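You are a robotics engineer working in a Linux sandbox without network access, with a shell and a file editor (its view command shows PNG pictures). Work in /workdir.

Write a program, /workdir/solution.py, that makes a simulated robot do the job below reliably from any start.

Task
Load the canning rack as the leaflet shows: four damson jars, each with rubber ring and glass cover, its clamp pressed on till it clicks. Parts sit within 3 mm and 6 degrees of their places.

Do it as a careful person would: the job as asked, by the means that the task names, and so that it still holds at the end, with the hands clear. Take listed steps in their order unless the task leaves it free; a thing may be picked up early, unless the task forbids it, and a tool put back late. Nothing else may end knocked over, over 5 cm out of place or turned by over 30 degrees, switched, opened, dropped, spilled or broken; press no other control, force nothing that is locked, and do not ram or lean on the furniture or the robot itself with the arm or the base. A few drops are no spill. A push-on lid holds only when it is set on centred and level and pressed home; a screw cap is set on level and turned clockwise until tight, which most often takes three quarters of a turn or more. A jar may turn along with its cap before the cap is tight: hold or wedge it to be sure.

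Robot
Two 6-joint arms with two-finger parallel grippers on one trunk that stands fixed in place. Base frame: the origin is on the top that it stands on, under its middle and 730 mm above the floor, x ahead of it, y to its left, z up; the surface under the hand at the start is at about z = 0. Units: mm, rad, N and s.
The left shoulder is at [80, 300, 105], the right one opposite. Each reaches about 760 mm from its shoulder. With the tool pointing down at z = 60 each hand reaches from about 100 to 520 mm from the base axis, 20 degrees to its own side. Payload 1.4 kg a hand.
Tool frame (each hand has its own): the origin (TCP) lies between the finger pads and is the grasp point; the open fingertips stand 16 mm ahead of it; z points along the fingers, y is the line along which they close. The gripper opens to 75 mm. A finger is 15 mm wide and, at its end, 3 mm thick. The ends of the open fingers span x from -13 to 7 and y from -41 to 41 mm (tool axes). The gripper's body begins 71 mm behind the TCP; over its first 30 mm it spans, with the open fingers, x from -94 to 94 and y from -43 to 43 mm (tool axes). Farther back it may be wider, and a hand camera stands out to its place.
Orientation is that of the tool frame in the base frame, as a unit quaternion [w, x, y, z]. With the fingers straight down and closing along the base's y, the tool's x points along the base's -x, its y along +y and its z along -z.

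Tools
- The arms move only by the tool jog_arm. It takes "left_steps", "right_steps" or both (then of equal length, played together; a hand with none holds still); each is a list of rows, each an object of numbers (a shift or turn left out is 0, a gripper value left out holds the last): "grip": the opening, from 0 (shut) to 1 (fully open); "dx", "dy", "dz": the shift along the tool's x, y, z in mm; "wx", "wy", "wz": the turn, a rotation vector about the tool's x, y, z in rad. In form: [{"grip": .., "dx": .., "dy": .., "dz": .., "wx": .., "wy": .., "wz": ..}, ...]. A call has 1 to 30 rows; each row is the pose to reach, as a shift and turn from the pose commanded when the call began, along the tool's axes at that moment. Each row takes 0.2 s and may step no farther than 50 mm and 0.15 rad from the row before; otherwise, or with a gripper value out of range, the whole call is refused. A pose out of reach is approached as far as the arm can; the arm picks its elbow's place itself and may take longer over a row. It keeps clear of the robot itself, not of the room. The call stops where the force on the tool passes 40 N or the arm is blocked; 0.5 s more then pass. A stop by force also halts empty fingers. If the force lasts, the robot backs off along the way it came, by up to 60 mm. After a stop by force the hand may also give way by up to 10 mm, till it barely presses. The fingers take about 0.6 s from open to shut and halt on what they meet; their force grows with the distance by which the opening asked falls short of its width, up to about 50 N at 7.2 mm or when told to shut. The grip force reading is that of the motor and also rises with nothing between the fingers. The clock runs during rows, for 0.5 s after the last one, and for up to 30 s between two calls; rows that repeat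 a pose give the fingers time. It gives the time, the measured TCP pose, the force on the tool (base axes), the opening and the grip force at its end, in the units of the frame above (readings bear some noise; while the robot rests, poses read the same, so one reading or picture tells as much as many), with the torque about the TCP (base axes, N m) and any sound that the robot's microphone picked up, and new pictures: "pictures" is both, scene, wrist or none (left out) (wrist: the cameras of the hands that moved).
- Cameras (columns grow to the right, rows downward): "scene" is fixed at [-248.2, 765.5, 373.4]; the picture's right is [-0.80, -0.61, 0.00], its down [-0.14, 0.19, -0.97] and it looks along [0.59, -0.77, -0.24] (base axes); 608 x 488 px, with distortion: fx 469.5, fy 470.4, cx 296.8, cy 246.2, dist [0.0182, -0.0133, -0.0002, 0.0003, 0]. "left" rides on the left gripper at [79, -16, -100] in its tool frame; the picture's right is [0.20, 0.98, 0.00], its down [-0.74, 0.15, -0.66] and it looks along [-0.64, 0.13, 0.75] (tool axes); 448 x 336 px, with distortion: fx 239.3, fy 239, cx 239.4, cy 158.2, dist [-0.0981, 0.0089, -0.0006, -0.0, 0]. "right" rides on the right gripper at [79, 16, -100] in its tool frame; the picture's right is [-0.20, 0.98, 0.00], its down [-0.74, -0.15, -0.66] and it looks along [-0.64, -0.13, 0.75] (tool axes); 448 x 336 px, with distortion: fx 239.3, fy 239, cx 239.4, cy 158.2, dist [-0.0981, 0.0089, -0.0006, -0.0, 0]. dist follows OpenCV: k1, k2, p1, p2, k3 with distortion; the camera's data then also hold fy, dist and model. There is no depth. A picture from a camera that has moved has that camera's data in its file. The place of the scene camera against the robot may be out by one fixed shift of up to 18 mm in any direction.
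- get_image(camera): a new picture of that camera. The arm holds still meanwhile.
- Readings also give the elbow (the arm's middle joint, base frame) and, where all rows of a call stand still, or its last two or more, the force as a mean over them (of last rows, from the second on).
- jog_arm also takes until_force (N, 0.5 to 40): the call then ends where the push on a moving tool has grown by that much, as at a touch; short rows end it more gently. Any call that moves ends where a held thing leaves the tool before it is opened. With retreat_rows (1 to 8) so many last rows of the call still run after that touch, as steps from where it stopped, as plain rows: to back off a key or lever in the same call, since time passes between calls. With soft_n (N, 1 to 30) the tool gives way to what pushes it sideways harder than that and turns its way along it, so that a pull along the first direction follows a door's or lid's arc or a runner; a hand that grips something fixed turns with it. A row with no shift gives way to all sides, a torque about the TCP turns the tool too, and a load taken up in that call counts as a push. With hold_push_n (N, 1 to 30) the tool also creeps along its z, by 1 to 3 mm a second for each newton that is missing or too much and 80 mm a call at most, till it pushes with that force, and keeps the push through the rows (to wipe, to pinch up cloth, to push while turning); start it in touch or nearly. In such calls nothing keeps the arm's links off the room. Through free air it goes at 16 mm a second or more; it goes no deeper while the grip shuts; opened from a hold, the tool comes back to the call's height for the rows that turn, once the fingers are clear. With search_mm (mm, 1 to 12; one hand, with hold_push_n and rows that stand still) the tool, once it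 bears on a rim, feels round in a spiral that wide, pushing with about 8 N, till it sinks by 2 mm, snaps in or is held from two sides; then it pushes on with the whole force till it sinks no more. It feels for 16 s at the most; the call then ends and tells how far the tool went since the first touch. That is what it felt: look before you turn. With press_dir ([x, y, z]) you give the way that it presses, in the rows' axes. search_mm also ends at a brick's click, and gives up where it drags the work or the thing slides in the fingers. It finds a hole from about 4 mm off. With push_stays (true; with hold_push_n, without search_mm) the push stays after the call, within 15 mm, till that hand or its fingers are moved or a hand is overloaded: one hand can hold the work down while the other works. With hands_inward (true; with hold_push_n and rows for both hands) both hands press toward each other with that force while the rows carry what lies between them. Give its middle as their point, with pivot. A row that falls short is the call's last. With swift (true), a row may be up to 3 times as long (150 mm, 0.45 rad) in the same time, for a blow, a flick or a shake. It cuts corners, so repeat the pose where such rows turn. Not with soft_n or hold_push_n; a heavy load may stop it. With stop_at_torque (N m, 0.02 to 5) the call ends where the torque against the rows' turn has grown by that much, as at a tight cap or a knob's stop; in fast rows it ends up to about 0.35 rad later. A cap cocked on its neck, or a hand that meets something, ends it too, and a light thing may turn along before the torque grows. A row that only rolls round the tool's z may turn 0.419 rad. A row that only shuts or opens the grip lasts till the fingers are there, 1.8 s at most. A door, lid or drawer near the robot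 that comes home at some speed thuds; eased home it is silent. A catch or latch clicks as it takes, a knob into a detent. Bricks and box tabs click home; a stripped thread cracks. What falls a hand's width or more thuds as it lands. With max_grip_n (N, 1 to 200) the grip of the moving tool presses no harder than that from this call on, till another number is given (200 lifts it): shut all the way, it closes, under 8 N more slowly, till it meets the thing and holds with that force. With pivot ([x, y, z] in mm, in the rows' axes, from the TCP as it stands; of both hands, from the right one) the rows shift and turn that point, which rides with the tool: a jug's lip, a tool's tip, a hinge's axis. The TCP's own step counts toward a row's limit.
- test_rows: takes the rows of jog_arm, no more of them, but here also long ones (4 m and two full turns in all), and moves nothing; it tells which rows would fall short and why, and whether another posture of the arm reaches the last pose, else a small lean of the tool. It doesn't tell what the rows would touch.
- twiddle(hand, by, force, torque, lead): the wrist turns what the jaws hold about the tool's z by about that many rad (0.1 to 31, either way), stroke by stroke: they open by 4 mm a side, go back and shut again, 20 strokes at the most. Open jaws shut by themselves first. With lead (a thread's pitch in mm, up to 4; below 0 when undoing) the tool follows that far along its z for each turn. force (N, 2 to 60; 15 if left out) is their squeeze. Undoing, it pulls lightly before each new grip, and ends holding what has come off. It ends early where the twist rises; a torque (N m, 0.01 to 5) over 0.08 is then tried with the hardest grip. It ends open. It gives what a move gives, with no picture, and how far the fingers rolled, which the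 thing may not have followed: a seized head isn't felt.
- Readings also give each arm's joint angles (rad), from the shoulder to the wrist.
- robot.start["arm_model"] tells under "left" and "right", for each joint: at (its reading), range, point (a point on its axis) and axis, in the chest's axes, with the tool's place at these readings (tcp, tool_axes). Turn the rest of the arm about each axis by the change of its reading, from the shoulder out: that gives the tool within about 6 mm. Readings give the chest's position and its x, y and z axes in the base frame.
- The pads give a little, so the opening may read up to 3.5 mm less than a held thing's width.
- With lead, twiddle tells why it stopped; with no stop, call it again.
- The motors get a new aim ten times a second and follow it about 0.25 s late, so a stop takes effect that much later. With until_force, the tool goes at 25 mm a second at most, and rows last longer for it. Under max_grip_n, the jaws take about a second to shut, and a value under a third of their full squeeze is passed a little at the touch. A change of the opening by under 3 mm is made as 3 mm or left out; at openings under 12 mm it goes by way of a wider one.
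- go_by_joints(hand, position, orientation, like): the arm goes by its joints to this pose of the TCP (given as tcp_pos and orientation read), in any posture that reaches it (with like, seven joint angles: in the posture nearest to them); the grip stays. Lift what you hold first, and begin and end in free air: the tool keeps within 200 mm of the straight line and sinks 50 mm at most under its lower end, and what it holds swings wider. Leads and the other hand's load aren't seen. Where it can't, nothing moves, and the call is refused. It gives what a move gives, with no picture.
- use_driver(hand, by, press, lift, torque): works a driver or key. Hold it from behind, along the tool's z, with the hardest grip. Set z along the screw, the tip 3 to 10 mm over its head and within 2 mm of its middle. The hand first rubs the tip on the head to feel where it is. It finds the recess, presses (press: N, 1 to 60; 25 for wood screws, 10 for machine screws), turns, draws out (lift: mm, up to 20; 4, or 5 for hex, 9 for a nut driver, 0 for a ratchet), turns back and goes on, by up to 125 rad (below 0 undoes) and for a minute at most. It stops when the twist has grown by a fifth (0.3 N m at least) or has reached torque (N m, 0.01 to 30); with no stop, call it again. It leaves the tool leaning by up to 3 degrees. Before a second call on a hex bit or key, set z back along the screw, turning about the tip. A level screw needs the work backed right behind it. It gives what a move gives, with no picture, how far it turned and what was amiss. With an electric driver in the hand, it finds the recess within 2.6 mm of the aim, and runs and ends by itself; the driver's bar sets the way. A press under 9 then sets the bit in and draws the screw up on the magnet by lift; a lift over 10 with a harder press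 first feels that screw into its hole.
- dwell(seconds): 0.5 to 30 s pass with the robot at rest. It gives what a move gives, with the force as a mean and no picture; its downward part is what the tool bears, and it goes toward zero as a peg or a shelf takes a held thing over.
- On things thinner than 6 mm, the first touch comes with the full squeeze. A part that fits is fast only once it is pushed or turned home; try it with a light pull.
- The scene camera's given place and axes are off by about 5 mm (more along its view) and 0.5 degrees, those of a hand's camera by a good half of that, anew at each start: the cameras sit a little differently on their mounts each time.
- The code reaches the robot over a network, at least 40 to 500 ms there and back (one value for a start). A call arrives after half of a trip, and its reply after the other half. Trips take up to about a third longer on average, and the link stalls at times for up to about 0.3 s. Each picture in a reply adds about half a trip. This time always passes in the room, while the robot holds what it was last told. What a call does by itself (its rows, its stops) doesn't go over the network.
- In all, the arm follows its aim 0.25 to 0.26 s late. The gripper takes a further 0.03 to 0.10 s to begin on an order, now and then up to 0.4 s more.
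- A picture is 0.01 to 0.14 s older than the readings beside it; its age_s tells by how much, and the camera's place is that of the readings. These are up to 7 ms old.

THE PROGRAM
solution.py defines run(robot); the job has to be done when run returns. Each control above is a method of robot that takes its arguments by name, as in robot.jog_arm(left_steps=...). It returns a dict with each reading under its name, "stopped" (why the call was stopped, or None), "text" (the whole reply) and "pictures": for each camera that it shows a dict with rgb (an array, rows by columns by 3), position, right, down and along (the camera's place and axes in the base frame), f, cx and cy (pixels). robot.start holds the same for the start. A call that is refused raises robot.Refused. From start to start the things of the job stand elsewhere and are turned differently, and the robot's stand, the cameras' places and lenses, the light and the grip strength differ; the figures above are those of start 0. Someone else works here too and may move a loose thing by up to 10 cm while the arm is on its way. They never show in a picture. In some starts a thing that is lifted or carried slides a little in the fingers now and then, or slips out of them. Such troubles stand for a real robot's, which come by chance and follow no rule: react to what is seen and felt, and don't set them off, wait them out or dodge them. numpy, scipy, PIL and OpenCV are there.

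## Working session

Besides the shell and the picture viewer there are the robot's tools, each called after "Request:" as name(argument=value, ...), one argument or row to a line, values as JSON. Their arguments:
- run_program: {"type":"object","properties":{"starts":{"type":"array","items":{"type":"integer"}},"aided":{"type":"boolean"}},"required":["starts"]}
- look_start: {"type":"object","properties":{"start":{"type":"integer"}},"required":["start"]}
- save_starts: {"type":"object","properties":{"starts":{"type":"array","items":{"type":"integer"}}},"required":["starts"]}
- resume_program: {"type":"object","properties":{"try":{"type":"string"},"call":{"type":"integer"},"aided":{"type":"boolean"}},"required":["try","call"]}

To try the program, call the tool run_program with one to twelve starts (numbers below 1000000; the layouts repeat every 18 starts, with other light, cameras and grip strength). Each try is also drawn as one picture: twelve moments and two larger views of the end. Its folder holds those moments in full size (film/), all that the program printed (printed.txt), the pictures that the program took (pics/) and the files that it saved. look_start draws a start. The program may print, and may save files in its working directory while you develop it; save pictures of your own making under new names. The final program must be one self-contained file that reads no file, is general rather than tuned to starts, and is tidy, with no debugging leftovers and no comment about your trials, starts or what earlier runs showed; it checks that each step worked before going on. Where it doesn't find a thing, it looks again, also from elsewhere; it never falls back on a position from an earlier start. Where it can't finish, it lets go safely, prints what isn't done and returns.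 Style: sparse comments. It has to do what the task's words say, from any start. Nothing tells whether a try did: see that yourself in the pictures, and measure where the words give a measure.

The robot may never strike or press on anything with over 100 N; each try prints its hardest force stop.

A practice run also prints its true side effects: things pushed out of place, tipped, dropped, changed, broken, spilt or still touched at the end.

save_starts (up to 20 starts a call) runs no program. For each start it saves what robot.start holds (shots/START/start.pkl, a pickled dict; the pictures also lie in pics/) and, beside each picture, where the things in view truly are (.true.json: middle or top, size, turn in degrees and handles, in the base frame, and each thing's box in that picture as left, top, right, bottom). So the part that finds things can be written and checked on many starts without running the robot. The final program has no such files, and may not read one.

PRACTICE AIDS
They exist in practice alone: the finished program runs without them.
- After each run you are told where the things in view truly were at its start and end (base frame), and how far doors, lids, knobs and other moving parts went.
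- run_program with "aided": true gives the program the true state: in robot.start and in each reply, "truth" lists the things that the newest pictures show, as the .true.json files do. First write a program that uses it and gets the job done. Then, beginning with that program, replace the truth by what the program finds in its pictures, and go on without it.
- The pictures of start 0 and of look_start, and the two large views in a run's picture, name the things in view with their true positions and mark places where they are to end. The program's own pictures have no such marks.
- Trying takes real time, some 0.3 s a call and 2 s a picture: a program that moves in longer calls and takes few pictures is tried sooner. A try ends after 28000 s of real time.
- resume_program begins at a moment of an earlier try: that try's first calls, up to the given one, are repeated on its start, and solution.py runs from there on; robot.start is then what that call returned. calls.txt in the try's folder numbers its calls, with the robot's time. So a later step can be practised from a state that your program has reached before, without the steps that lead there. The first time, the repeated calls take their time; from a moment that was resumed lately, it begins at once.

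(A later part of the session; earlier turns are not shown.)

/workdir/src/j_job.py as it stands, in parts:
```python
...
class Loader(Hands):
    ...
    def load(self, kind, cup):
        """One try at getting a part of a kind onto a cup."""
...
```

Request:
run_program(
  starts=[108,109,110,111,112,113,114,115,116,117,118,119],
)

```text
start 108: the program ran to its end; ended at 2516 s after 1311 calls; force stops 0; side effects: none; picture: runs/037_start108/film.png
truly, at the start (base frame, mm): damson jar middle [183.0, 224.0, 40.0], turned 38.0 degrees; rubber sealing ring middle [292.0, -290.0, 27.0], turned -90.0 degrees; glass jar cover middle [292.0, 295.0, 29.0], turned -90.0 degrees; damson jar middle [148.0, -60.0, 28.0], turned 82.0 degrees; rubber sealing ring middle [292.0, -385.0, 27.0], turned -90.0 degrees; glass jar cover middle [392.0, 295.0, 29.0], turned -90.0 degrees; damson jar middle [405.0, 87.0, 47.0], turned -143.0 degrees; rubber sealing ring middle [392.0, -290.0, 27.0], turned -90.0 degrees; glass jar cover middle [492.0, 195.0, 29.0], turned -90.0 degrees; damson jar middle [495.0, 296.0, 47.0], turned -84.0 degrees; rubber sealing ring middle [392.0, -385.0, 27.0], turned -90.0 degrees; glass jar cover middle [492.0, 95.0, 29.0], turned -90.0 degrees; spring clamp middle [219.0, -491.0, 19.0], turned 157.0 degrees; spring clamp middle [369.0, -476.0, 19.0], turned -55.0 degrees; spring clamp middle [548.0, -433.0, 17.0], turned 2.0 degrees; spring clamp middle [461.0, -389.0, 19.0], turned 85.0 degrees
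truly, at the end (base frame, mm): damson jar middle [325.0, -48.0, 53.0], turned 98.0 degrees; rubber sealing ring middle [324.0, -48.0, 83.0], turned -25.0 degrees; glass jar cover middle [325.0, -49.0, 90.0], turned -165.0 degrees; damson jar middle [324.0, -153.0, 53.0], turned 154.0 degrees; rubber sealing ring middle [428.0, -47.0, 83.0], turned -34.0 degrees; glass jar cover middle [325.0, -153.0, 90.0], turned -151.0 degrees; damson jar middle [429.0, -153.0, 53.0], turned -170.0 degrees; rubber sealing ring middle [428.0, -153.0, 83.0], turned -24.0 degrees; glass jar cover middle [429.0, -152.0, 90.0], turned -134.0 degrees; damson jar middle [428.0, -48.0, 53.0], turned -129.0 degrees; rubber sealing ring middle [324.0, -152.0, 83.0], turned -142.0 degrees; glass jar cover middle [428.0, -47.0, 90.0], turned -105.0 degrees; spring clamp middle [428.0, -48.0, 88.0], turned 90.0 degrees; spring clamp middle [324.0, -153.0, 88.0], turned 90.0 degrees; spring clamp middle [325.0, -48.0, 88.0], turned 91.0 degrees; spring clamp middle [429.0, -153.0, 88.0], turned 89.0 degrees
A try at the clamp for cup 2 failed: the clamp did not snap on.
A try at the clamp for cup 2 failed: the clamp went missing.
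A try at the clamp for cup 2 failed: the clamp slipped out.

start 109: the program ran to its end; ended at 2113 s after 1021 calls; force stops 0; side effects: none; picture: runs/037_start109/film.png
truly, at the start (base frame, mm): damson jar middle [117.0, -19.0, 35.0], turned -143.0 degrees; rubber sealing ring middle [242.0, -240.0, 27.0], turned -90.0 degrees; glass jar cover middle [242.0, 345.0, 29.0], turned -90.0 degrees; damson jar middle [132.0, 151.0, 40.0], turned -158.0 degrees; rubber sealing ring middle [242.0, -335.0, 27.0], turned -90.0 degrees; glass jar cover middle [342.0, 345.0, 29.0], turned -90.0 degrees; damson jar middle [327.0, 118.0, 47.0], turned 1.0 degrees; rubber sealing ring middle [342.0, -240.0, 27.0], turned -90.0 degrees; glass jar cover middle [442.0, 245.0, 29.0], turned -90.0 degrees; damson jar middle [316.0, 252.0, 47.0], turned -25.0 degrees; rubber sealing ring middle [342.0, -335.0, 27.0], turned -90.0 degrees; glass jar cover middle [442.0, 145.0, 29.0], turned -90.0 degrees; spring clamp middle [171.0, -145.0, 19.0], turned 96.0 degrees; spring clamp middle [494.0, -350.0, 19.0], turned -119.0 degrees; spring clamp middle [421.0, -310.0, 19.0], turned -23.0 degrees; spring clamp middle [411.0, -218.0, 19.0], turned 53.0 degrees
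truly, at the end (base frame, mm): damson jar middle [378.0, -103.0, 53.0], turned -158.0 degrees; rubber sealing ring middle [274.0, 3.0, 83.0], turned 19.0 degrees; glass jar cover middle [273.0, 3.0, 90.0], turned 164.0 degrees; damson jar middle [274.0, -102.0, 53.0], turned -100.0 degrees; rubber sealing ring middle [273.0, -102.0, 83.0], turned 81.0 degrees; glass jar cover middle [272.0, -103.0, 90.0], turned 165.0 degrees; damson jar middle [274.0, 3.0, 53.0], turned -28.0 degrees; rubber sealing ring middle [378.0, -103.0, 83.0], turned -23.0 degrees; glass jar cover middle [379.0, 1.0, 90.0], turned -135.0 degrees; damson jar middle [380.0, 2.0, 53.0], turned -85.0 degrees; rubber sealing ring middle [380.0, 1.0, 83.0], turned -84.0 degrees; glass jar cover middle [379.0, -103.0, 90.0], turned -120.0 degrees; spring clamp middle [274.0, -102.0, 88.0], turned 91.0 degrees; spring clamp middle [274.0, 3.0, 88.0], turned 90.0 degrees; spring clamp middle [378.0, -103.0, 88.0], turned -90.0 degrees; spring clamp middle [380.0, 2.0, 88.0], turned 90.0 degrees

start 110: the program ran to its end; ended at 2455 s after 1167 calls; force stops 0; side effects: none; picture: runs/037_start110/film.png
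truly, at the start (base frame, mm): damson jar middle [147.0, 124.0, 28.0], turned 91.0 degrees; rubber sealing ring middle [292.0, -190.0, 27.0], turned -90.0 degrees; glass jar cover middle [292.0, 395.0, 29.0], turned -90.0 degrees; damson jar middle [175.0, 226.0, 35.0], turned -51.0 degrees; rubber sealing ring middle [292.0, -285.0, 27.0], turned -90.0 degrees; glass jar cover middle [392.0, 395.0, 29.0], turned -90.0 degrees; damson jar middle [392.0, 195.0, 47.0], turned -81.0 degrees; rubber sealing ring middle [392.0, -190.0, 27.0], turned -90.0 degrees; glass jar cover middle [492.0, 295.0, 29.0], turned -90.0 degrees; damson jar middle [369.0, 305.0, 47.0], turned -69.0 degrees; rubber sealing ring middle [392.0, -285.0, 27.0], turned -90.0 degrees; glass jar cover middle [492.0, 195.0, 29.0], turned -90.0 degrees; spring clamp middle [237.0, -346.0, 19.0], turned 150.0 degrees; spring clamp middle [491.0, -453.0, 19.0], turned 135.0 degrees; spring clamp middle [503.0, -146.0, 19.0], turned -173.0 degrees; spring clamp middle [516.0, -299.0, 19.0], turned -179.0 degrees
truly, at the end (base frame, mm): damson jar middle [324.0, -53.0, 53.0], turned -131.0 degrees; rubber sealing ring middle [430.0, 53.0, 83.0], turned -21.0 degrees; glass jar cover middle [325.0, 52.0, 90.0], turned -180.0 degrees; damson jar middle [428.0, -52.0, 53.0], turned -157.0 degrees; rubber sealing ring middle [325.0, 52.0, 83.0], turned -62.0 degrees; glass jar cover middle [323.0, -53.0, 90.0], turned -150.0 degrees; damson jar middle [325.0, 52.0, 53.0], turned -81.0 degrees; rubber sealing ring middle [324.0, -52.0, 83.0], turned -18.0 degrees; glass jar cover middle [430.0, 54.0, 90.0], turned -120.0 degrees; damson jar middle [429.0, 53.0, 53.0], turned -98.0 degrees; rubber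 sealing ring middle [429.0, -51.0, 83.0], turned -2.0 degrees; glass jar cover middle [428.0, -52.0, 90.0], turned -120.0 degrees; spring clamp middle [429.0, 53.0, 88.0], turned 90.0 degrees; spring clamp middle [428.0, -52.0, 88.0], turned 89.0 degrees; spring clamp middle [324.0, -53.0, 88.0], turned 90.0 degrees; spring clamp middle [325.0, 52.0, 88.0], turned 90.0 degrees
A try at the jar for cup 1 failed: the jar is not there.
A try at the jar for cup 2 failed: the hand met something.

start 111: the program ran to its end; ended at 3230 s after 1474 calls; force stops 0; side effects: none; picture: runs/037_start111/film.png
truly, at the start (base frame, mm): damson jar middle [150.0, 50.0, 28.0], turned -86.0 degrees; rubber sealing ring middle [292.0, -90.0, 27.0], turned -90.0 degrees; glass jar cover middle [292.0, 495.0, 29.0], turned -90.0 degrees; damson jar middle [143.0, 382.0, 28.0], turned 94.0 degrees; rubber sealing ring middle [292.0, -185.0, 27.0], turned -90.0 degrees; glass jar cover middle [392.0, 495.0, 29.0], turned -90.0 degrees; damson jar middle [392.0, 295.0, 47.0], turned -81.0 degrees; rubber sealing ring middle [392.0, -90.0, 27.0], turned -90.0 degrees; glass jar cover middle [492.0, 395.0, 29.0], turned -90.0 degrees; damson jar middle [413.0, 410.0, 47.0], turned 86.0 degrees; rubber sealing ring middle [392.0, -185.0, 27.0], turned -90.0 degrees; glass jar cover middle [492.0, 295.0, 29.0], turned -90.0 degrees; spring clamp middle [205.0, -376.0, 17.0], turned 10.0 degrees; spring clamp middle [517.0, -250.0, 19.0], turned 117.0 degrees; spring clamp middle [570.0, -82.0, 17.0], turned 112.0 degrees; spring clamp middle [535.0, 42.0, 19.0], turned 146.0 degrees
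truly, at the end (base frame, mm): damson jar middle [325.0, 153.0, 53.0], turned 100.0 degrees; rubber sealing ring middle [430.0, 151.0, 83.0], turned 140.0 degrees; glass jar cover middle [326.0, 153.0, 90.0], turned -168.0 degrees; damson jar middle [325.0, 47.0, 53.0], turned -106.0 degrees; rubber sealing ring middle [325.0, 47.0, 83.0], turned -15.0 degrees; glass jar cover middle [430.0, 151.0, 90.0], turned -135.0 degrees; damson jar middle [428.0, 48.0, 53.0], turned -109.0 degrees; rubber sealing ring middle [326.0, 153.0, 83.0], turned -14.0 degrees; glass jar cover middle [428.0, 48.0, 90.0], turned -130.0 degrees; damson jar middle [430.0, 152.0, 53.0], turned 57.0 degrees; rubber sealing ring middle [428.0, 47.0, 83.0], turned 2.0 degrees; glass jar cover middle [324.0, 46.0, 90.0], turned -120.0 degrees; spring clamp middle [430.0, 152.0, 88.0], turned 90.0 degrees; spring clamp middle [325.0, 47.0, 88.0], turned 91.0 degrees; spring clamp middle [325.0, 153.0, 88.0], turned 90.0 degrees; spring clamp middle [428.0, 48.0, 88.0], turned 90.0 degrees
A try at the ring for cup 1 failed: the fingers missed the ring.
A try at the clamp for cup 3 failed: the clamp is not there.

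start 112: the program ran to its end; ended at 2525 s after 1250 calls; force stops 0; side effects: none; picture: runs/037_start112/film.png
truly, at the start (base frame, mm): damson jar middle [180.0, -7.0, 35.0], turned -149.0 degrees; rubber sealing ring middle [292.0, -190.0, 27.0], turned -90.0 degrees; glass jar cover middle [292.0, 395.0, 29.0], turned -90.0 degrees; damson jar middle [257.0, 281.0, 47.0], turned 175.0 degrees; rubber sealing ring middle [292.0, -285.0, 27.0], turned -90.0 degrees; glass jar cover middle [392.0, 395.0, 29.0], turned -90.0 degrees; damson jar middle [392.0, 195.0, 47.0], turned -81.0 degrees; rubber sealing ring middle [392.0, -190.0, 27.0], turned -90.0 degrees; glass jar cover middle [492.0, 295.0, 29.0], turned -90.0 degrees; damson jar middle [392.0, 295.0, 47.0], turned -69.0 degrees; rubber sealing ring middle [392.0, -285.0, 27.0], turned -90.0 degrees; glass jar cover middle [492.0, 195.0, 29.0], turned -90.0 degrees; spring clamp middle [163.0, -159.0, 7.0], turned -85.0 degrees; spring clamp middle [366.0, -432.0, 19.0], turned 76.0 degrees; spring clamp middle [446.0, -416.0, 19.0], turned -12.0 degrees; spring clamp middle [485.0, -362.0, 19.0], turned -151.0 degrees
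truly, at the end (base frame, mm): damson jar middle [429.0, -53.0, 53.0], turned -178.0 degrees; rubber sealing ring middle [429.0, -54.0, 83.0], turned 2.0 degrees; glass jar cover middle [326.0, 51.0, 90.0], turned -165.0 degrees; damson jar middle [325.0, 52.0, 53.0], turned 101.0 degrees; rubber sealing ring middle [428.0, 52.0, 83.0], turned -117.0 degrees; glass jar cover middle [324.0, -53.0, 90.0], turned -164.0 degrees; damson jar middle [325.0, -53.0, 53.0], turned -69.0 degrees; rubber sealing ring middle [325.0, -52.0, 83.0], turned -33.0 degrees; glass jar cover middle [428.0, 52.0, 90.0], turned -150.0 degrees; damson jar middle [429.0, 52.0, 53.0], turned -130.0 degrees; rubber sealing ring middle [325.0, 51.0, 83.0], turned 26.0 degrees; glass jar cover middle [429.0, -54.0, 90.0], turned -105.0 degrees; spring clamp middle [429.0, -53.0, 88.0], turned 91.0 degrees; spring clamp middle [429.0, 52.0, 88.0], turned 90.0 degrees; spring clamp middle [325.0, 52.0, 88.0], turned 91.0 degrees; spring clamp middle [325.0, -53.0, 88.0], turned 90.0 degrees
A try at the jar for cup 1 failed: the jar slipped out.
A try at the jar for cup 4 failed: the jar slipped out.
A try at the ring for cup 1 failed: the ring does not sit well.

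start 113: the program ran to its end; ended at 2730 s after 1229 calls; force stops 0; side effects: none; picture: runs/037_start113/film.png
truly, at the start (base frame, mm): damson jar middle [215.0, 193.0, 47.0], turned 147.0 degrees; rubber sealing ring middle [292.0, -190.0, 27.0], turned -90.0 degrees; glass jar cover middle [292.0, 395.0, 29.0], turned -90.0 degrees; damson jar middle [143.0, 69.0, 28.0], turned 93.0 degrees; rubber sealing ring middle [292.0, -285.0, 27.0], turned -90.0 degrees; glass jar cover middle [392.0, 395.0, 29.0], turned -90.0 degrees; damson jar middle [401.0, 248.0, 47.0], turned -129.0 degrees; rubber sealing ring middle [392.0, -190.0, 27.0], turned -90.0 degrees; glass jar cover middle [492.0, 295.0, 29.0], turned -90.0 degrees; damson jar middle [363.0, 490.0, 40.0], turned -8.0 degrees; rubber sealing ring middle [392.0, -285.0, 27.0], turned -90.0 degrees; glass jar cover middle [492.0, 195.0, 29.0], turned -90.0 degrees; spring clamp middle [177.0, -371.0, 7.0], turned 7.0 degrees; spring clamp middle [403.0, -397.0, 19.0], turned -70.0 degrees; spring clamp middle [544.0, -253.0, 19.0], turned 123.0 degrees; spring clamp middle [474.0, -334.0, 19.0], turned -165.0 degrees
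truly, at the end (base frame, mm): damson jar middle [325.0, -52.0, 53.0], turned 85.0 degrees; rubber sealing ring middle [430.0, 52.0, 83.0], turned 20.0 degrees; glass jar cover middle [325.0, -52.0, 90.0], turned 136.0 degrees; damson jar middle [326.0, 52.0, 53.0], turned -72.0 degrees; rubber sealing ring middle [326.0, 51.0, 83.0], turned 7.0 degrees; glass jar cover middle [327.0, 51.0, 90.0], turned -75.0 degrees; damson jar middle [430.0, 52.0, 53.0], turned -144.0 degrees; rubber sealing ring middle [324.0, -52.0, 83.0], turned 50.0 degrees; glass jar cover middle [431.0, 51.0, 90.0], turned -121.0 degrees; damson jar middle [429.0, -52.0, 53.0], turned -127.0 degrees; rubber sealing ring middle [429.0, -52.0, 83.0], turned 7.0 degrees; glass jar cover middle [429.0, -53.0, 90.0], turned -121.0 degrees; spring clamp middle [325.0, -52.0, 88.0], turned 90.0 degrees; spring clamp middle [430.0, 52.0, 88.0], turned -90.0 degrees; spring clamp middle [326.0, 52.0, 88.0], turned 89.0 degrees; spring clamp middle [429.0, -52.0, 88.0], turned 90.0 degrees
A try at the jar for cup 3 failed: the jar did not go home.

start 114: the program ran to its end; ended at 2200 s after 1128 calls; force stops 0; side effects: none; picture: runs/037_start114/film.png
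truly, at the start (base frame, mm): damson jar middle [140.0, -45.0, 28.0], turned 170.0 degrees; rubber sealing ring middle [292.0, -290.0, 27.0], turned -90.0 degrees; glass jar cover middle [292.0, 295.0, 29.0], turned -90.0 degrees; damson jar middle [180.0, 195.0, 39.0], turned 97.0 degrees; rubber sealing ring middle [292.0, -385.0, 27.0], turned -90.0 degrees; glass jar cover middle [392.0, 295.0, 29.0], turned -90.0 degrees; damson jar middle [392.0, 95.0, 47.0], turned -81.0 degrees; rubber sealing ring middle [392.0, -290.0, 27.0], turned -90.0 degrees; glass jar cover middle [492.0, 195.0, 29.0], turned -90.0 degrees; damson jar middle [407.0, 186.0, 47.0], turned -49.0 degrees; rubber sealing ring middle [392.0, -385.0, 27.0], turned -90.0 degrees; glass jar cover middle [492.0, 95.0, 29.0], turned -90.0 degrees; spring clamp middle [166.0, -359.0, 7.0], turned 66.0 degrees; spring clamp middle [493.0, -289.0, 19.0], turned -127.0 degrees; spring clamp middle [520.0, -466.0, 19.0], turned -108.0 degrees; spring clamp middle [529.0, -391.0, 19.0], turned -61.0 degrees
truly, at the end (base frame, mm): damson jar middle [326.0, -48.0, 53.0], turned -68.0 degrees; rubber sealing ring middle [430.0, -154.0, 83.0], turned -24.0 degrees; glass jar cover middle [326.0, -47.0, 90.0], turned 164.0 degrees; damson jar middle [325.0, -152.0, 53.0], turned 10.0 degrees; glass jar cover middle [324.0, -152.0, 90.0], turned -164.0 degrees; damson jar middle [430.0, -153.0, 53.0], turned -110.0 degrees; rubber sealing ring middle [326.0, -48.0, 83.0], turned 2.0 degrees; damson jar middle [429.0, -49.0, 53.0], turned -79.0 degrees; rubber sealing ring middle [324.0, -152.0, 83.0], turned -113.0 degrees; glass jar cover middle [430.0, -153.0, 90.0], turned -105.0 degrees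; spring clamp middle [325.0, -152.0, 88.0], turned 91.0 degrees; spring clamp middle [430.0, -153.0, 88.0], turned 90.0 degrees; spring clamp middle [326.0, -48.0, 88.0], turned -88.0 degrees; spring clamp middle [429.0, -49.0, 88.0], turned 91.0 degrees

start 115: the program ran to its end; ended at 2476 s after 1235 calls; force stops 0; side effects: none; picture: runs/037_start115/film.png
truly, at the start (base frame, mm): damson jar middle [184.0, 11.0, 35.0], turned 73.0 degrees; rubber sealing ring middle [292.0, -290.0, 27.0], turned -90.0 degrees; glass jar cover middle [292.0, 295.0, 29.0], turned -90.0 degrees; damson jar middle [273.0, 108.0, 47.0], turned -178.0 degrees; rubber sealing ring middle [292.0, -385.0, 27.0], turned -90.0 degrees; glass jar cover middle [392.0, 295.0, 29.0], turned -90.0 degrees; damson jar middle [494.0, 285.0, 47.0], turned -146.0 degrees; rubber sealing ring middle [392.0, -290.0, 27.0], turned -90.0 degrees; glass jar cover middle [492.0, 195.0, 29.0], turned -90.0 degrees; damson jar middle [397.0, 70.0, 47.0], turned 14.0 degrees; rubber sealing ring middle [392.0, -385.0, 27.0], turned -90.0 degrees; glass jar cover middle [492.0, 95.0, 29.0], turned -90.0 degrees; spring clamp middle [192.0, -203.0, 14.0], turned -42.0 degrees; spring clamp middle [447.0, -310.0, 19.0], turned 87.0 degrees; spring clamp middle [496.0, -540.0, 19.0], turned 20.0 degrees; spring clamp middle [536.0, -298.0, 19.0], turned -151.0 degrees
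truly, at the end (base frame, mm): damson jar middle [428.0, -151.0, 53.0], turned 27.0 degrees; rubber sealing ring middle [325.0, -152.0, 83.0], turned -109.0 degrees; glass jar cover middle [323.0, -48.0, 90.0], turned 178.0 degrees; damson jar middle [324.0, -153.0, 53.0], turned 153.0 degrees; rubber sealing ring middle [428.0, -152.0, 83.0], turned -34.0 degrees; glass jar cover middle [324.0, -152.0, 90.0], turned -151.0 degrees; damson jar middle [430.0, -49.0, 53.0], turned 168.0 degrees; rubber sealing ring middle [430.0, -49.0, 83.0], turned -86.0 degrees; glass jar cover middle [430.0, -49.0, 90.0], turned -120.0 degrees; damson jar middle [324.0, -48.0, 53.0], turned -5.0 degrees; rubber sealing ring middle [324.0, -48.0, 83.0], turned -177.0 degrees; glass jar cover middle [429.0, -150.0, 90.0], turned -105.0 degrees; spring clamp middle [324.0, -153.0, 88.0], turned -89.0 degrees; spring clamp middle [430.0, -49.0, 88.0], turned 90.0 degrees; spring clamp middle [428.0, -151.0, 88.0], turned 90.0 degrees; spring clamp middle [324.0, -48.0, 88.0], turned 90.0 degrees
A try at the jar for cup 3 failed: the jar went missing.
A try at the jar for cup 3 failed: the jar does not sit well.

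start 116: the program ran to its end; ended at 2585 s after 1273 calls; force stops 0; side effects: none; picture: runs/037_start116/film.png
truly, at the start (base frame, mm): damson jar middle [122.0, -85.0, 35.0], turned 1.0 degrees; rubber sealing ring middle [242.0, -240.0, 27.0], turned -90.0 degrees; damson jar middle [103.0, 95.0, 28.0], turned -92.0 degrees; rubber sealing ring middle [242.0, -335.0, 27.0], turned -90.0 degrees; glass jar cover middle [342.0, 345.0, 29.0], turned -90.0 degrees; damson jar middle [319.0, 145.0, 47.0], turned -114.0 degrees; rubber sealing ring middle [342.0, -240.0, 27.0], turned -90.0 degrees; glass jar cover middle [442.0, 245.0, 29.0], turned -90.0 degrees; damson jar middle [342.0, 245.0, 47.0], turned -69.0 degrees; rubber sealing ring middle [342.0, -335.0, 27.0], turned -90.0 degrees; glass jar cover middle [442.0, 145.0, 29.0], turned -90.0 degrees; spring clamp middle [134.0, -484.0, 15.0], turned -1.0 degrees; spring clamp middle [405.0, -213.0, 19.0], turned 110.0 degrees; spring clamp middle [462.0, -295.0, 19.0], turned -167.0 degrees; spring clamp middle [438.0, -513.0, 18.0], turned 36.0 degrees; canning leaflet middle [599.0, 290.0, 133.0], turned -90.0 degrees
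truly, at the end (base frame, mm): damson jar middle [379.0, -103.0, 53.0], turned 2.0 degrees; rubber sealing ring middle [274.0, -104.0, 83.0], turned -131.0 degrees; glass jar cover middle [273.0, 1.0, 90.0], turned 165.0 degrees; damson jar middle [274.0, -103.0, 53.0], turned 67.0 degrees; rubber sealing ring middle [378.0, -103.0, 83.0], turned -68.0 degrees; glass jar cover middle [274.0, -104.0, 90.0], turned 165.0 degrees; damson jar middle [378.0, 2.0, 53.0], turned -130.0 degrees; rubber sealing ring middle [379.0, 2.0, 83.0], turned -89.0 degrees; glass jar cover middle [378.0, 2.0, 90.0], turned -122.0 degrees; damson jar middle [274.0, 2.0, 53.0], turned -128.0 degrees; rubber sealing ring middle [274.0, 1.0, 83.0], turned -136.0 degrees; glass jar cover middle [378.0, -103.0, 90.0], turned -120.0 degrees; spring clamp middle [274.0, -103.0, 90.0], turned 89.0 degrees; spring clamp middle [379.0, -103.0, 88.0], turned 90.0 degrees; spring clamp middle [274.0, 2.0, 88.0], turned 90.0 degrees; spring clamp middle [378.0, 2.0, 88.0], turned 90.0 degrees
A try at the ring for cup 1 failed: the ring is not there.
A try at the ring for cup 2 failed: the fingers missed the ring.
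A try at the clamp for cup 4 failed: the clamp did not snap on.

start 117: the program ran to its end; ended at 2382 s after 1172 calls; force stops 0; side effects: none; picture: runs/037_start117/film.png
truly, at the start (base frame, mm): damson jar middle [151.0, 275.0, 28.0], turned -91.0 degrees; rubber sealing ring middle [292.0, -390.0, 27.0], turned -90.0 degrees; glass jar cover middle [292.0, 195.0, 29.0], turned -90.0 degrees; damson jar middle [145.0, 128.0, 28.0], turned -88.0 degrees; rubber sealing ring middle [292.0, -485.0, 27.0], turned -90.0 degrees; glass jar cover middle [392.0, 195.0, 29.0], turned -90.0 degrees; damson jar middle [375.0, -13.0, 47.0], turned -165.0 degrees; rubber sealing ring middle [392.0, -390.0, 27.0], turned -90.0 degrees; glass jar cover middle [492.0, 95.0, 29.0], turned -90.0 degrees; damson jar middle [392.0, 95.0, 47.0], turned -69.0 degrees; rubber sealing ring middle [392.0, -485.0, 27.0], turned -90.0 degrees; glass jar cover middle [492.0, -5.0, 29.0], turned -90.0 degrees; spring clamp middle [176.0, -604.0, 7.0], turned -88.0 degrees; spring clamp middle [332.0, -595.0, 29.0], turned -90.0 degrees; spring clamp middle [460.0, -569.0, 19.0], turned 100.0 degrees; spring clamp middle [535.0, -566.0, 19.0], turned 166.0 degrees
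truly, at the end (base frame, mm): damson jar middle [325.0, -252.0, 53.0], turned 110.0 degrees; rubber sealing ring middle [428.0, -252.0, 83.0], turned -74.0 degrees; glass jar cover middle [427.0, -252.0, 90.0], turned -150.0 degrees; damson jar middle [325.0, -147.0, 53.0], turned 17.0 degrees; rubber sealing ring middle [428.0, -149.0, 83.0], turned -101.0 degrees; glass jar cover middle [325.0, -147.0, 90.0], turned -135.0 degrees; damson jar middle [428.0, -149.0, 53.0], turned 167.0 degrees; rubber sealing ring middle [324.0, -251.0, 83.0], turned -168.0 degrees; glass jar cover middle [325.0, -252.0, 90.0], turned -75.0 degrees; damson jar middle [428.0, -252.0, 53.0], turned -115.0 degrees; rubber sealing ring middle [325.0, -148.0, 83.0], turned -118.0 degrees; glass jar cover middle [428.0, -149.0, 90.0], turned -73.0 degrees; spring clamp middle [428.0, -252.0, 88.0], turned 90.0 degrees; spring clamp middle [428.0, -149.0, 88.0], turned -90.0 degrees; spring clamp middle [325.0, -147.0, 88.0], turned 90.0 degrees; spring clamp middle [325.0, -252.0, 88.0], turned 90.0 degrees
A try at the jar for cup 3 failed: the hand met something.
A try at the ring for cup 3 failed: the fingers missed the ring.
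A try at the clamp for cup 3 failed: the clamp is not there.

start 118: the program ran to its end; ended at 3057 s after 1416 calls; force stops 0; side effects: none; picture: runs/037_start118/film.png
truly, at the start (base frame, mm): damson jar middle [180.0, 73.0, 40.0], turned -118.0 degrees; rubber sealing ring middle [292.0, -390.0, 27.0], turned -90.0 degrees; glass jar cover middle [292.0, 195.0, 29.0], turned -90.0 degrees; damson jar middle [292.0, 95.0, 47.0], turned -93.0 degrees; rubber sealing ring middle [292.0, -485.0, 27.0], turned -90.0 degrees; glass jar cover middle [392.0, 195.0, 29.0], turned -90.0 degrees; damson jar middle [443.0, 337.0, 28.0], turned 1.0 degrees; rubber sealing ring middle [392.0, -390.0, 27.0], turned -90.0 degrees; glass jar cover middle [492.0, 95.0, 29.0], turned -90.0 degrees; damson jar middle [401.0, 18.0, 47.0], turned -13.0 degrees; rubber sealing ring middle [392.0, -485.0, 27.0], turned -90.0 degrees; glass jar cover middle [492.0, -5.0, 29.0], turned -90.0 degrees; spring clamp middle [232.0, -444.0, 19.0], turned -87.0 degrees; spring clamp middle [497.0, -655.0, 19.0], turned -117.0 degrees; spring clamp middle [472.0, -514.0, 19.0], turned 119.0 degrees; spring clamp middle [480.0, -382.0, 19.0], turned 135.0 degrees
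truly, at the end (base frame, mm): damson jar middle [428.0, -253.0, 53.0], turned 142.0 degrees; rubber sealing ring middle [429.0, -253.0, 83.0], turned -47.0 degrees; glass jar cover middle [428.0, -253.0, 90.0], turned -150.0 degrees; damson jar middle [429.0, -148.0, 53.0], turned -138.0 degrees; rubber sealing ring middle [429.0, -148.0, 83.0], turned -89.0 degrees; glass jar cover middle [324.0, -146.0, 90.0], turned -70.0 degrees; damson jar middle [324.0, -252.0, 53.0], turned -77.0 degrees; rubber sealing ring middle [324.0, -147.0, 83.0], turned -166.0 degrees; glass jar cover middle [324.0, -253.0, 90.0], turned -149.0 degrees; damson jar middle [325.0, -147.0, 53.0], turned -28.0 degrees; rubber sealing ring middle [324.0, -252.0, 83.0], turned -113.0 degrees; glass jar cover middle [429.0, -148.0, 90.0], turned -109.0 degrees; spring clamp middle [428.0, -253.0, 88.0], turned 91.0 degrees; spring clamp middle [325.0, -147.0, 88.0], turned 90.0 degrees; spring clamp middle [324.0, -252.0, 88.0], turned 90.0 degrees; spring clamp middle [429.0, -148.0, 88.0], turned 89.0 degrees
A try at the cover for cup 3 failed: the cover slipped out.
A try at the clamp for cup 3 failed: the hand met something.
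A try at the clamp for cup 3 failed: the clamp did not snap on.
A try at the clamp for cup 4 failed: the clamp went missing.

start 119: the program ran to its end; ended at 2366 s after 1060 calls; force stops 0; side effects: none; picture: runs/037_start119/film.png
truly, at the start (base frame, mm): damson jar middle [177.0, 58.0, 35.0], turned 30.0 degrees; rubber sealing ring middle [292.0, -390.0, 27.0], turned -90.0 degrees; glass jar cover middle [292.0, 195.0, 29.0], turned -90.0 degrees; damson jar middle [184.0, 154.0, 40.0], turned 105.0 degrees; rubber sealing ring middle [292.0, -485.0, 27.0], turned -90.0 degrees; glass jar cover middle [392.0, 195.0, 29.0], turned -90.0 degrees; damson jar middle [392.0, -5.0, 47.0], turned -81.0 degrees; rubber sealing ring middle [392.0, -390.0, 27.0], turned -90.0 degrees; glass jar cover middle [492.0, 95.0, 29.0], turned -90.0 degrees; damson jar middle [392.0, 95.0, 47.0], turned -69.0 degrees; rubber sealing ring middle [392.0, -485.0, 27.0], turned -90.0 degrees; glass jar cover middle [492.0, -5.0, 29.0], turned -90.0 degrees; spring clamp middle [192.0, -350.0, 15.0], turned -152.0 degrees; spring clamp middle [496.0, -445.0, 19.0], turned -111.0 degrees; spring clamp middle [432.0, -586.0, 19.0], turned -38.0 degrees; spring clamp middle [542.0, -635.0, 19.0], turned -14.0 degrees
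truly, at the end (base frame, mm): damson jar middle [429.0, -252.0, 53.0], turned -44.0 degrees; rubber sealing ring middle [429.0, -253.0, 83.0], turned -120.0 degrees; glass jar cover middle [429.0, -252.0, 90.0], turned -150.0 degrees; damson jar middle [325.0, -251.0, 53.0], turned -30.0 degrees; rubber sealing ring middle [428.0, -148.0, 83.0], turned -102.0 degrees; glass jar cover middle [324.0, -251.0, 90.0], turned -165.0 degrees; damson jar middle [428.0, -148.0, 53.0], turned -110.0 degrees; rubber sealing ring middle [324.0, -148.0, 83.0], turned -135.0 degrees; glass jar cover middle [324.0, -149.0, 90.0], turned -116.0 degrees; damson jar middle [325.0, -148.0, 53.0], turned -100.0 degrees; rubber sealing ring middle [325.0, -251.0, 83.0], turned -140.0 degrees; glass jar cover middle [428.0, -148.0, 90.0], turned -104.0 degrees; spring clamp middle [325.0, -251.0, 88.0], turned 91.0 degrees; spring clamp middle [428.0, -148.0, 88.0], turned -90.0 degrees; spring clamp middle [429.0, -252.0, 88.0], turned 91.0 degrees; spring clamp middle [325.0, -148.0, 88.0], turned 90.0 degrees
```

```bash
cd /workdir && ls runs/037_start116 runs/037_start116/film; ls runs/037_start116/pics | wc -l; head -5 runs/037_start116/calls.txt; grep -n -i -E 'snap|click|heard' runs/037_start116/calls.txt | head -20; du -sh runs; df -h /workdir | tail -1
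```

```text
runs/037_start116:
calls.txt
film
film.png
pics
printed.txt
solution.py

runs/037_start116/film:
00_0s.png
01_48s.png
02_106s.png
03_247s.png
04_388s.png
05_603s.png
06_829s.png
07_1025s.png
08_1272s.png
09_1747s.png
10_2151s.png
11_2585s.png
632
1 3.6 s jog_arm
2 7.3 s jog_arm
3 12.4 s jog_arm
4 12.6 s get_image
5 14.7 s jog_arm
8.0G	runs
/dev/vda        252G   11G   71G  13% /
```

View /workdir/runs/037_start116/film.png

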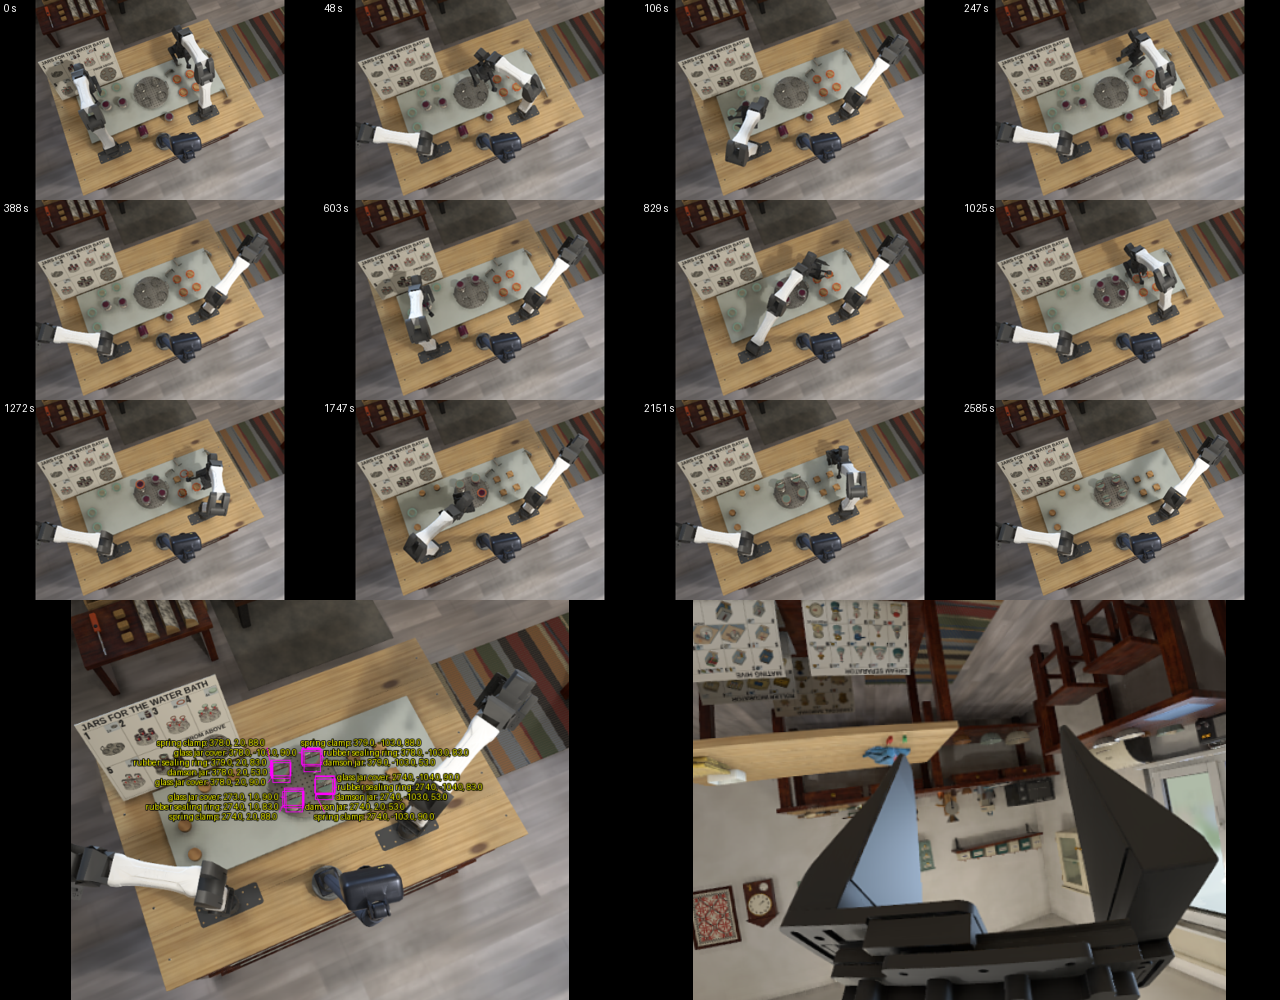

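```bash
cd /workdir && ls runs/037_start116/pics | grep png | tail -60 | tr '\n' ' '; tail -150 runs/037_start116/calls.txt | awk '{printf "%s:%s:%s ", $1,$2,substr($4,1,3)}'; cat runs/037_start116/pics/$(ls runs/037_start116/pics | grep json | tail -1)
```

```text
715_left.png 717_left.png 719_left.png 721_left.png 723_left.png 728_right.png 730_right.png 741_right.png 743_right.png 750_left.png 752_left.png 754_left.png 756_left.png 758_left.png 760_left.png 762_left.png 772_left.png 776_left.png 787_left.png 789_left.png 791_left.png 793_left.png 795_left.png 797_left.png 800_left.png 813_left.png 816_left.png 828_left.png 830_left.png 833_right.png 836_left.png 838_left.png 840_left.png 844_left.png 853_left.png 855_left.png 867_left.png 869_left.png 873_left.png 875_left.png 877_left.png 879_left.png 882_left.png 891_left.png 894_left.png 901_left.png 903_left.png 905_left.png 908_right.png 910_right.png 912_right.png 915_right.png 928_right.png 935_right.png 950_right.png 967_right.png 979_right.png 983_right.png 993_right.png 995_right.png 1124:2319.6:jog 1125:2320.7:jog 1126:2320.8:get 1127:2322.9:jog 1128:2324.0:jog 1129:2324.2:get 1130:2325.5:jog 1131:2327.1:jog 1132:2329.2:jog 1133:2331.1:jog 1134:2332.1:jog 1135:2333.9:jog 1136:2335.2:jog 1137:2337.0:jog 1138:2338.3:jog 1139:2340.1:jog 1140:2341.6:jog 1141:2341.7:get 1142:2343.7:jog 1143:2343.8:get 1144:2344.9:jog 1145:2346.1:jog 1146:2347.2:jog 1147:2348.3:jog 1148:2350.1:jog 1149:2352.0:jog 1150:2353.0:jog 1151:2354.9:jog 1152:2356.1:jog 1153:2358.0:jog 1154:2359.3:jog 1155:2361.1:jog 1156:2362.3:jog 1157:2362.5:get 1158:2364.4:jog 1159:2364.6:get 1160:2365.7:jog 1161:2366.8:jog 1162:2367.8:jog 1163:2369.7:jog 1164:2371.6:jog 1165:2372.6:jog 1166:2374.5:jog 1167:2375.7:jog 1168:2377.6:jog 1169:2378.8:jog 1170:2380.7:jog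 1171:2382.1:jog 1172:2382.2:get 1173:2384.2:jog 1174:2384.3:get 1175:2385.6:jog 1176:2387.7:jog 1177:2391.4:jog 1178:2391.6:get 1179:2393.9:jog 1180:2395.0:jog 1181:2396.0:jog 1182:2397.3:jog 1183:2398.7:jog 1184:2401.0:jog 1185:2403.7:jog 1186:2403.9:get 1187:2408.1:jog 1188:2408.2:get 1189:2411.6:jog 1190:2411.7:get 1191:2415.7:jog 1192:2415.9:get 1193:2420.6:jog 1194:2420.8:get 1195:2423.9:jog 1196:2424.1:get 1197:2430.4:jog 1198:2436.8:jog 1199:2437.0:get 1200:2439.9:jog 1201:2440.1:get 1202:2446.9:jog 1203:2447.7:jog 1204:2447.9:get 1205:2454.6:jog 1206:2458.5:jog 1207:2458.6:get 1208:2462.6:jog 1209:2462.7:get 1210:2469.1:jog 1211:2469.2:get 1212:2472.0:jog 1213:2477.7:jog 1214:2477.8:get 1215:2479.6:jog 1216:2480.7:jog 1217:2481.8:jog 1218:2482.8:jog 1219:2483.9:jog 1220:2485.0:jog 1221:2486.1:jog 1222:2487.3:jog 1223:2488.6:jog 1224:2490.6:jog 1225:2492.5:jog 1226:2496.0:jog 1227:2496.1:get 1228:2498.4:jog 1229:2499.5:jog 1230:2499.7:get 1231:2500.8:jog 1232:2501.9:jog 1233:2503.0:jog 1234:2504.2:jog 1235:2505.9:jog 1236:2507.9:jog 1237:2509.8:jog 1238:2510.8:jog 1239:2512.7:jog 1240:2513.9:jog 1241:2515.8:jog 1242:2517.1:jog 1243:2518.9:jog 1244:2520.4:jog 1245:2521.8:jog 1246:2523.9:jog 1247:2530.3:jog 1248:2530.4:get 1249:2535.8:jog 1250:2541.1:jog 1251:2541.2:get 1252:2544.2:jog 1253:2544.3:get 1254:2547.1:jog 1255:2547.3:get 1256:2550.7:jog 1257:2550.8:get 1258:2555.6:jog 1259:2555.7:get 1260:2558.8:jog 1261:2559.0:get 1262:2561.9:jog 1263:2562.1:get 1264:2566.4:jog 1265:2566.6:get 1266:2569.8:jog 1267:2569.9:get 1268:2573.5:jog 1269:2573.7:get 1270:2577.0:jog 1271:2577.2:get 1272:2579.3:jog 1273:2585.4:jog {"position": [265.9, 23.3, 185.7], "right": [0.2299, 0.9676, 0.1048], "down": [0.3944, -0.191, 0.8989], "along": [0.8898, -0.1653, -0.4255], "f": 239.3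, "cx": 239.4, "cy": 158.2, "fy": 239.0, "dist": [-0.0981, 0.0089, -0.0006, -0.0, 0], "model": "radial", "age_s": 0.026}
```

```bash
cd /workdir && cat > dev/crops.py <<'EOF'
# crops.py RUNDIR x y z lo hi [half_mm] : crops of the pictures round a point
import sys,glob,json,cv2,numpy as np
d,(x,y,z),lo,hi=sys.argv[1],map(float,sys.argv[2:5]),int(sys.argv[5]),int(sys.argv[6])
half=float(sys.argv[7]) if len(sys.argv)>7 else 60
P=np.array([x,y,z]);out=[]
for f in sorted(glob.glob(f'runs/{d}/pics/*.png'),key=lambda f:int(f.split('/')[-1].split('_')[0])):
    n=int(f.split('/')[-1].split('_')[0])
    if not lo<=n<=hi or 'scene' in f: continue
    c=json.load(open(f[:-4]+'.json'));X=np.array([c['right'],c['down'],c['along']])@(P-c['position'])
    if X[2]<40 or X[2]>260: continue
    u,v=X[0]/X[2]*c['f']+c['cx'],X[1]/X[2]*c['f']+c['cy']
    if not(20<u<430 and 10<v<300): continue
    s=300/(2*half/X[2]*c['f']);M=np.array([[s,0,150-s*u],[0,s,150-s*v]])
    im=cv2.warpAffine(cv2.imread(f),M,(300,300),flags=cv2.INTER_CUBIC);cv2.putText(im,str(n),(3,16),0,.55,(0,255,255),2);out.append(im)
out=out[-20:];out+=[out[0]*0]*(-len(out)%5)
cv2.imwrite('/tmp/crops.png',np.vstack([np.hstack(out[i:i+5]) for i in range(0,len(out),5)]));print(len(out))
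EOF
python3 dev/crops.py 037_start116 274 -103 85 1120 1280
```

```text
15
```

View /tmp/crops.png

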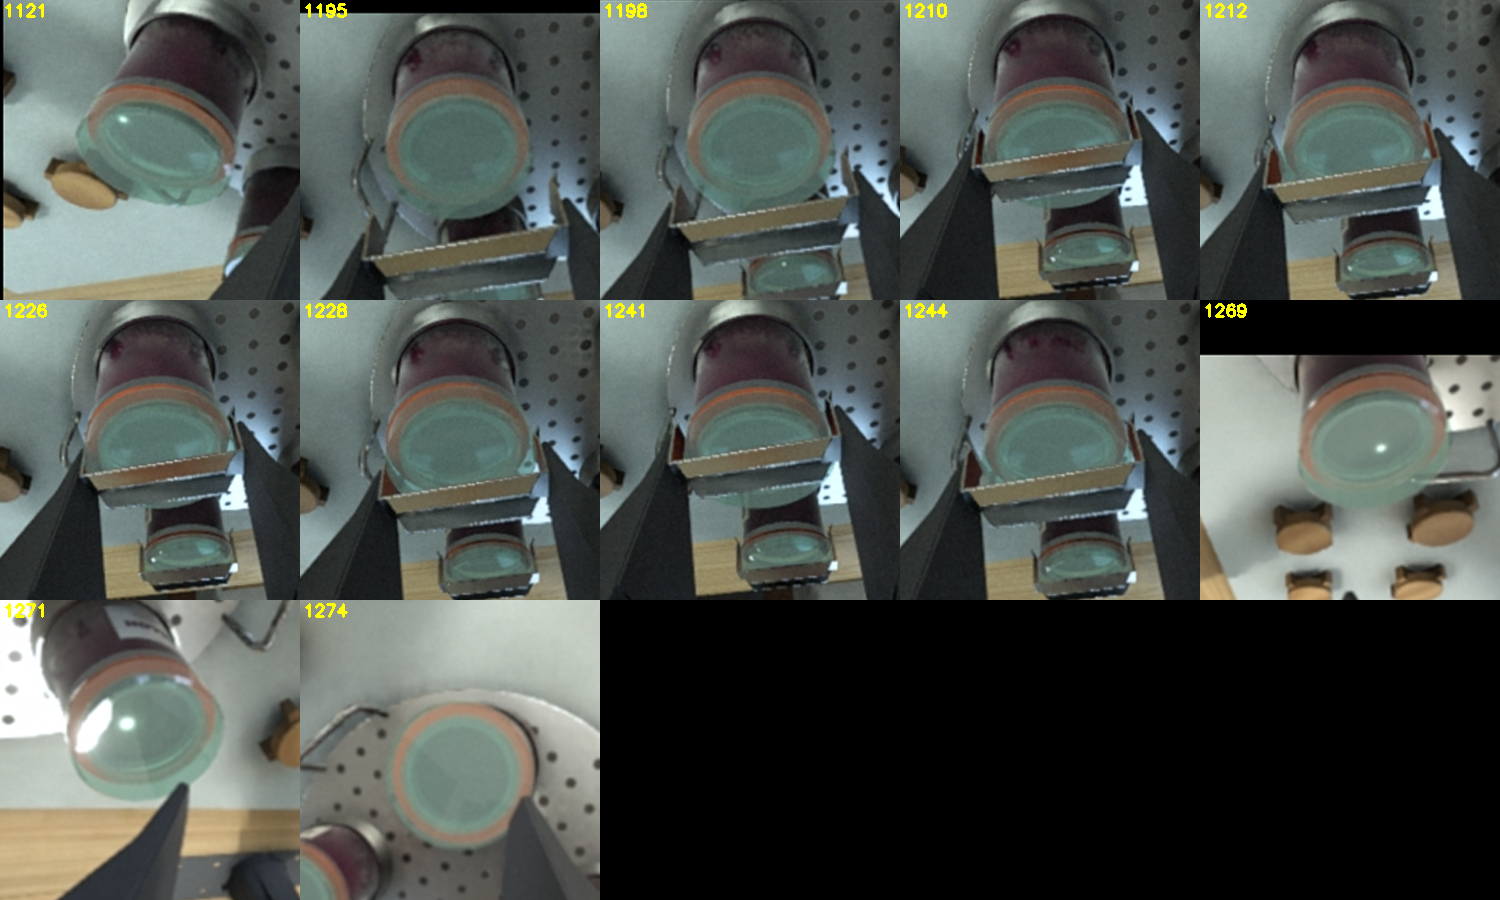

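```bash
cd /workdir && python3 dev/crops.py 037_start116 274 -103 85 1275 1600 50
```

```text
10
```

View /tmp/crops.png

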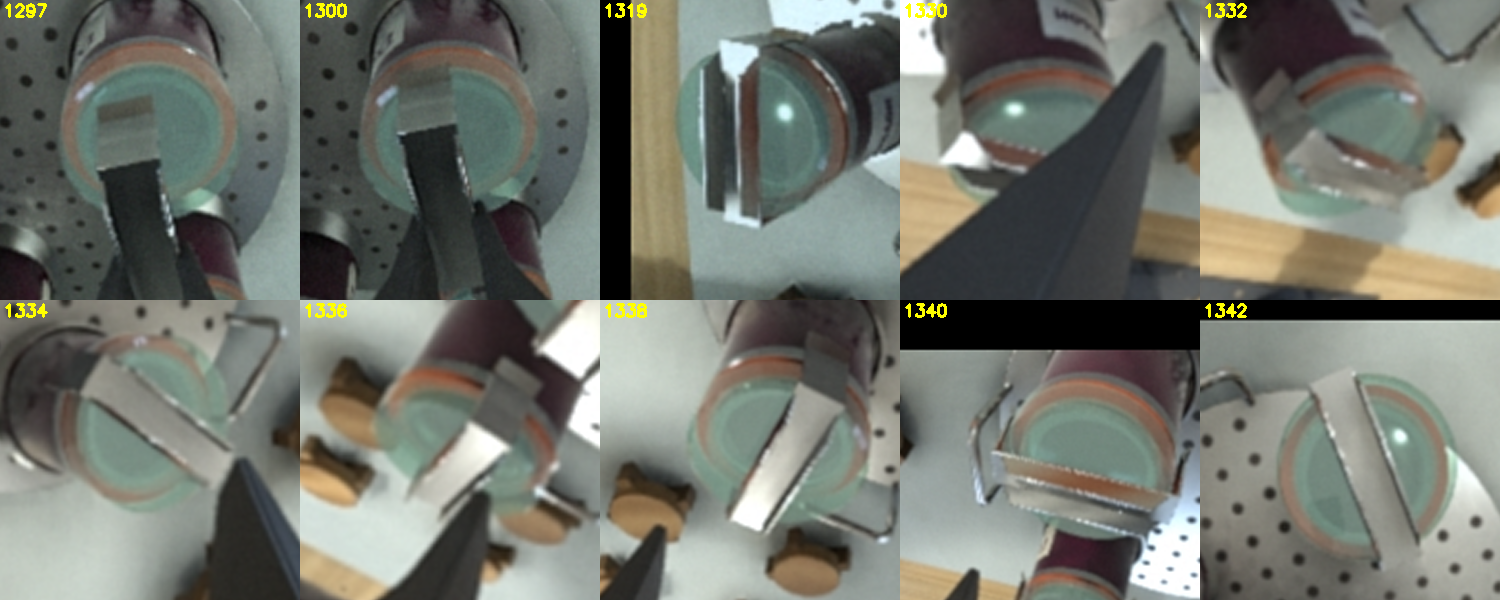

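```bash
cd /workdir; python3 dev/crops.py 037_start114 429 -49 85 1000 1600 50; grep -h -E "press .*(snap|click)" runs/03[0-4]_start*/out.txt | grep -o 'heard.*' | sed 's/TRUE \[[^,]*, [^,]*, / z /; s/\] t/ t/; s/ y.*//' | sort | uniq -c | sort -rn | head -30
```

```text
15
     95 heard: snap  z 88.0 t0
     13 heard: snap  z 88.0 t1
      3 heard: snap  z 88.0 t2
      2 heard: snap  z 89.0 t1
      2 heard: snap  z 89.0 t0
```

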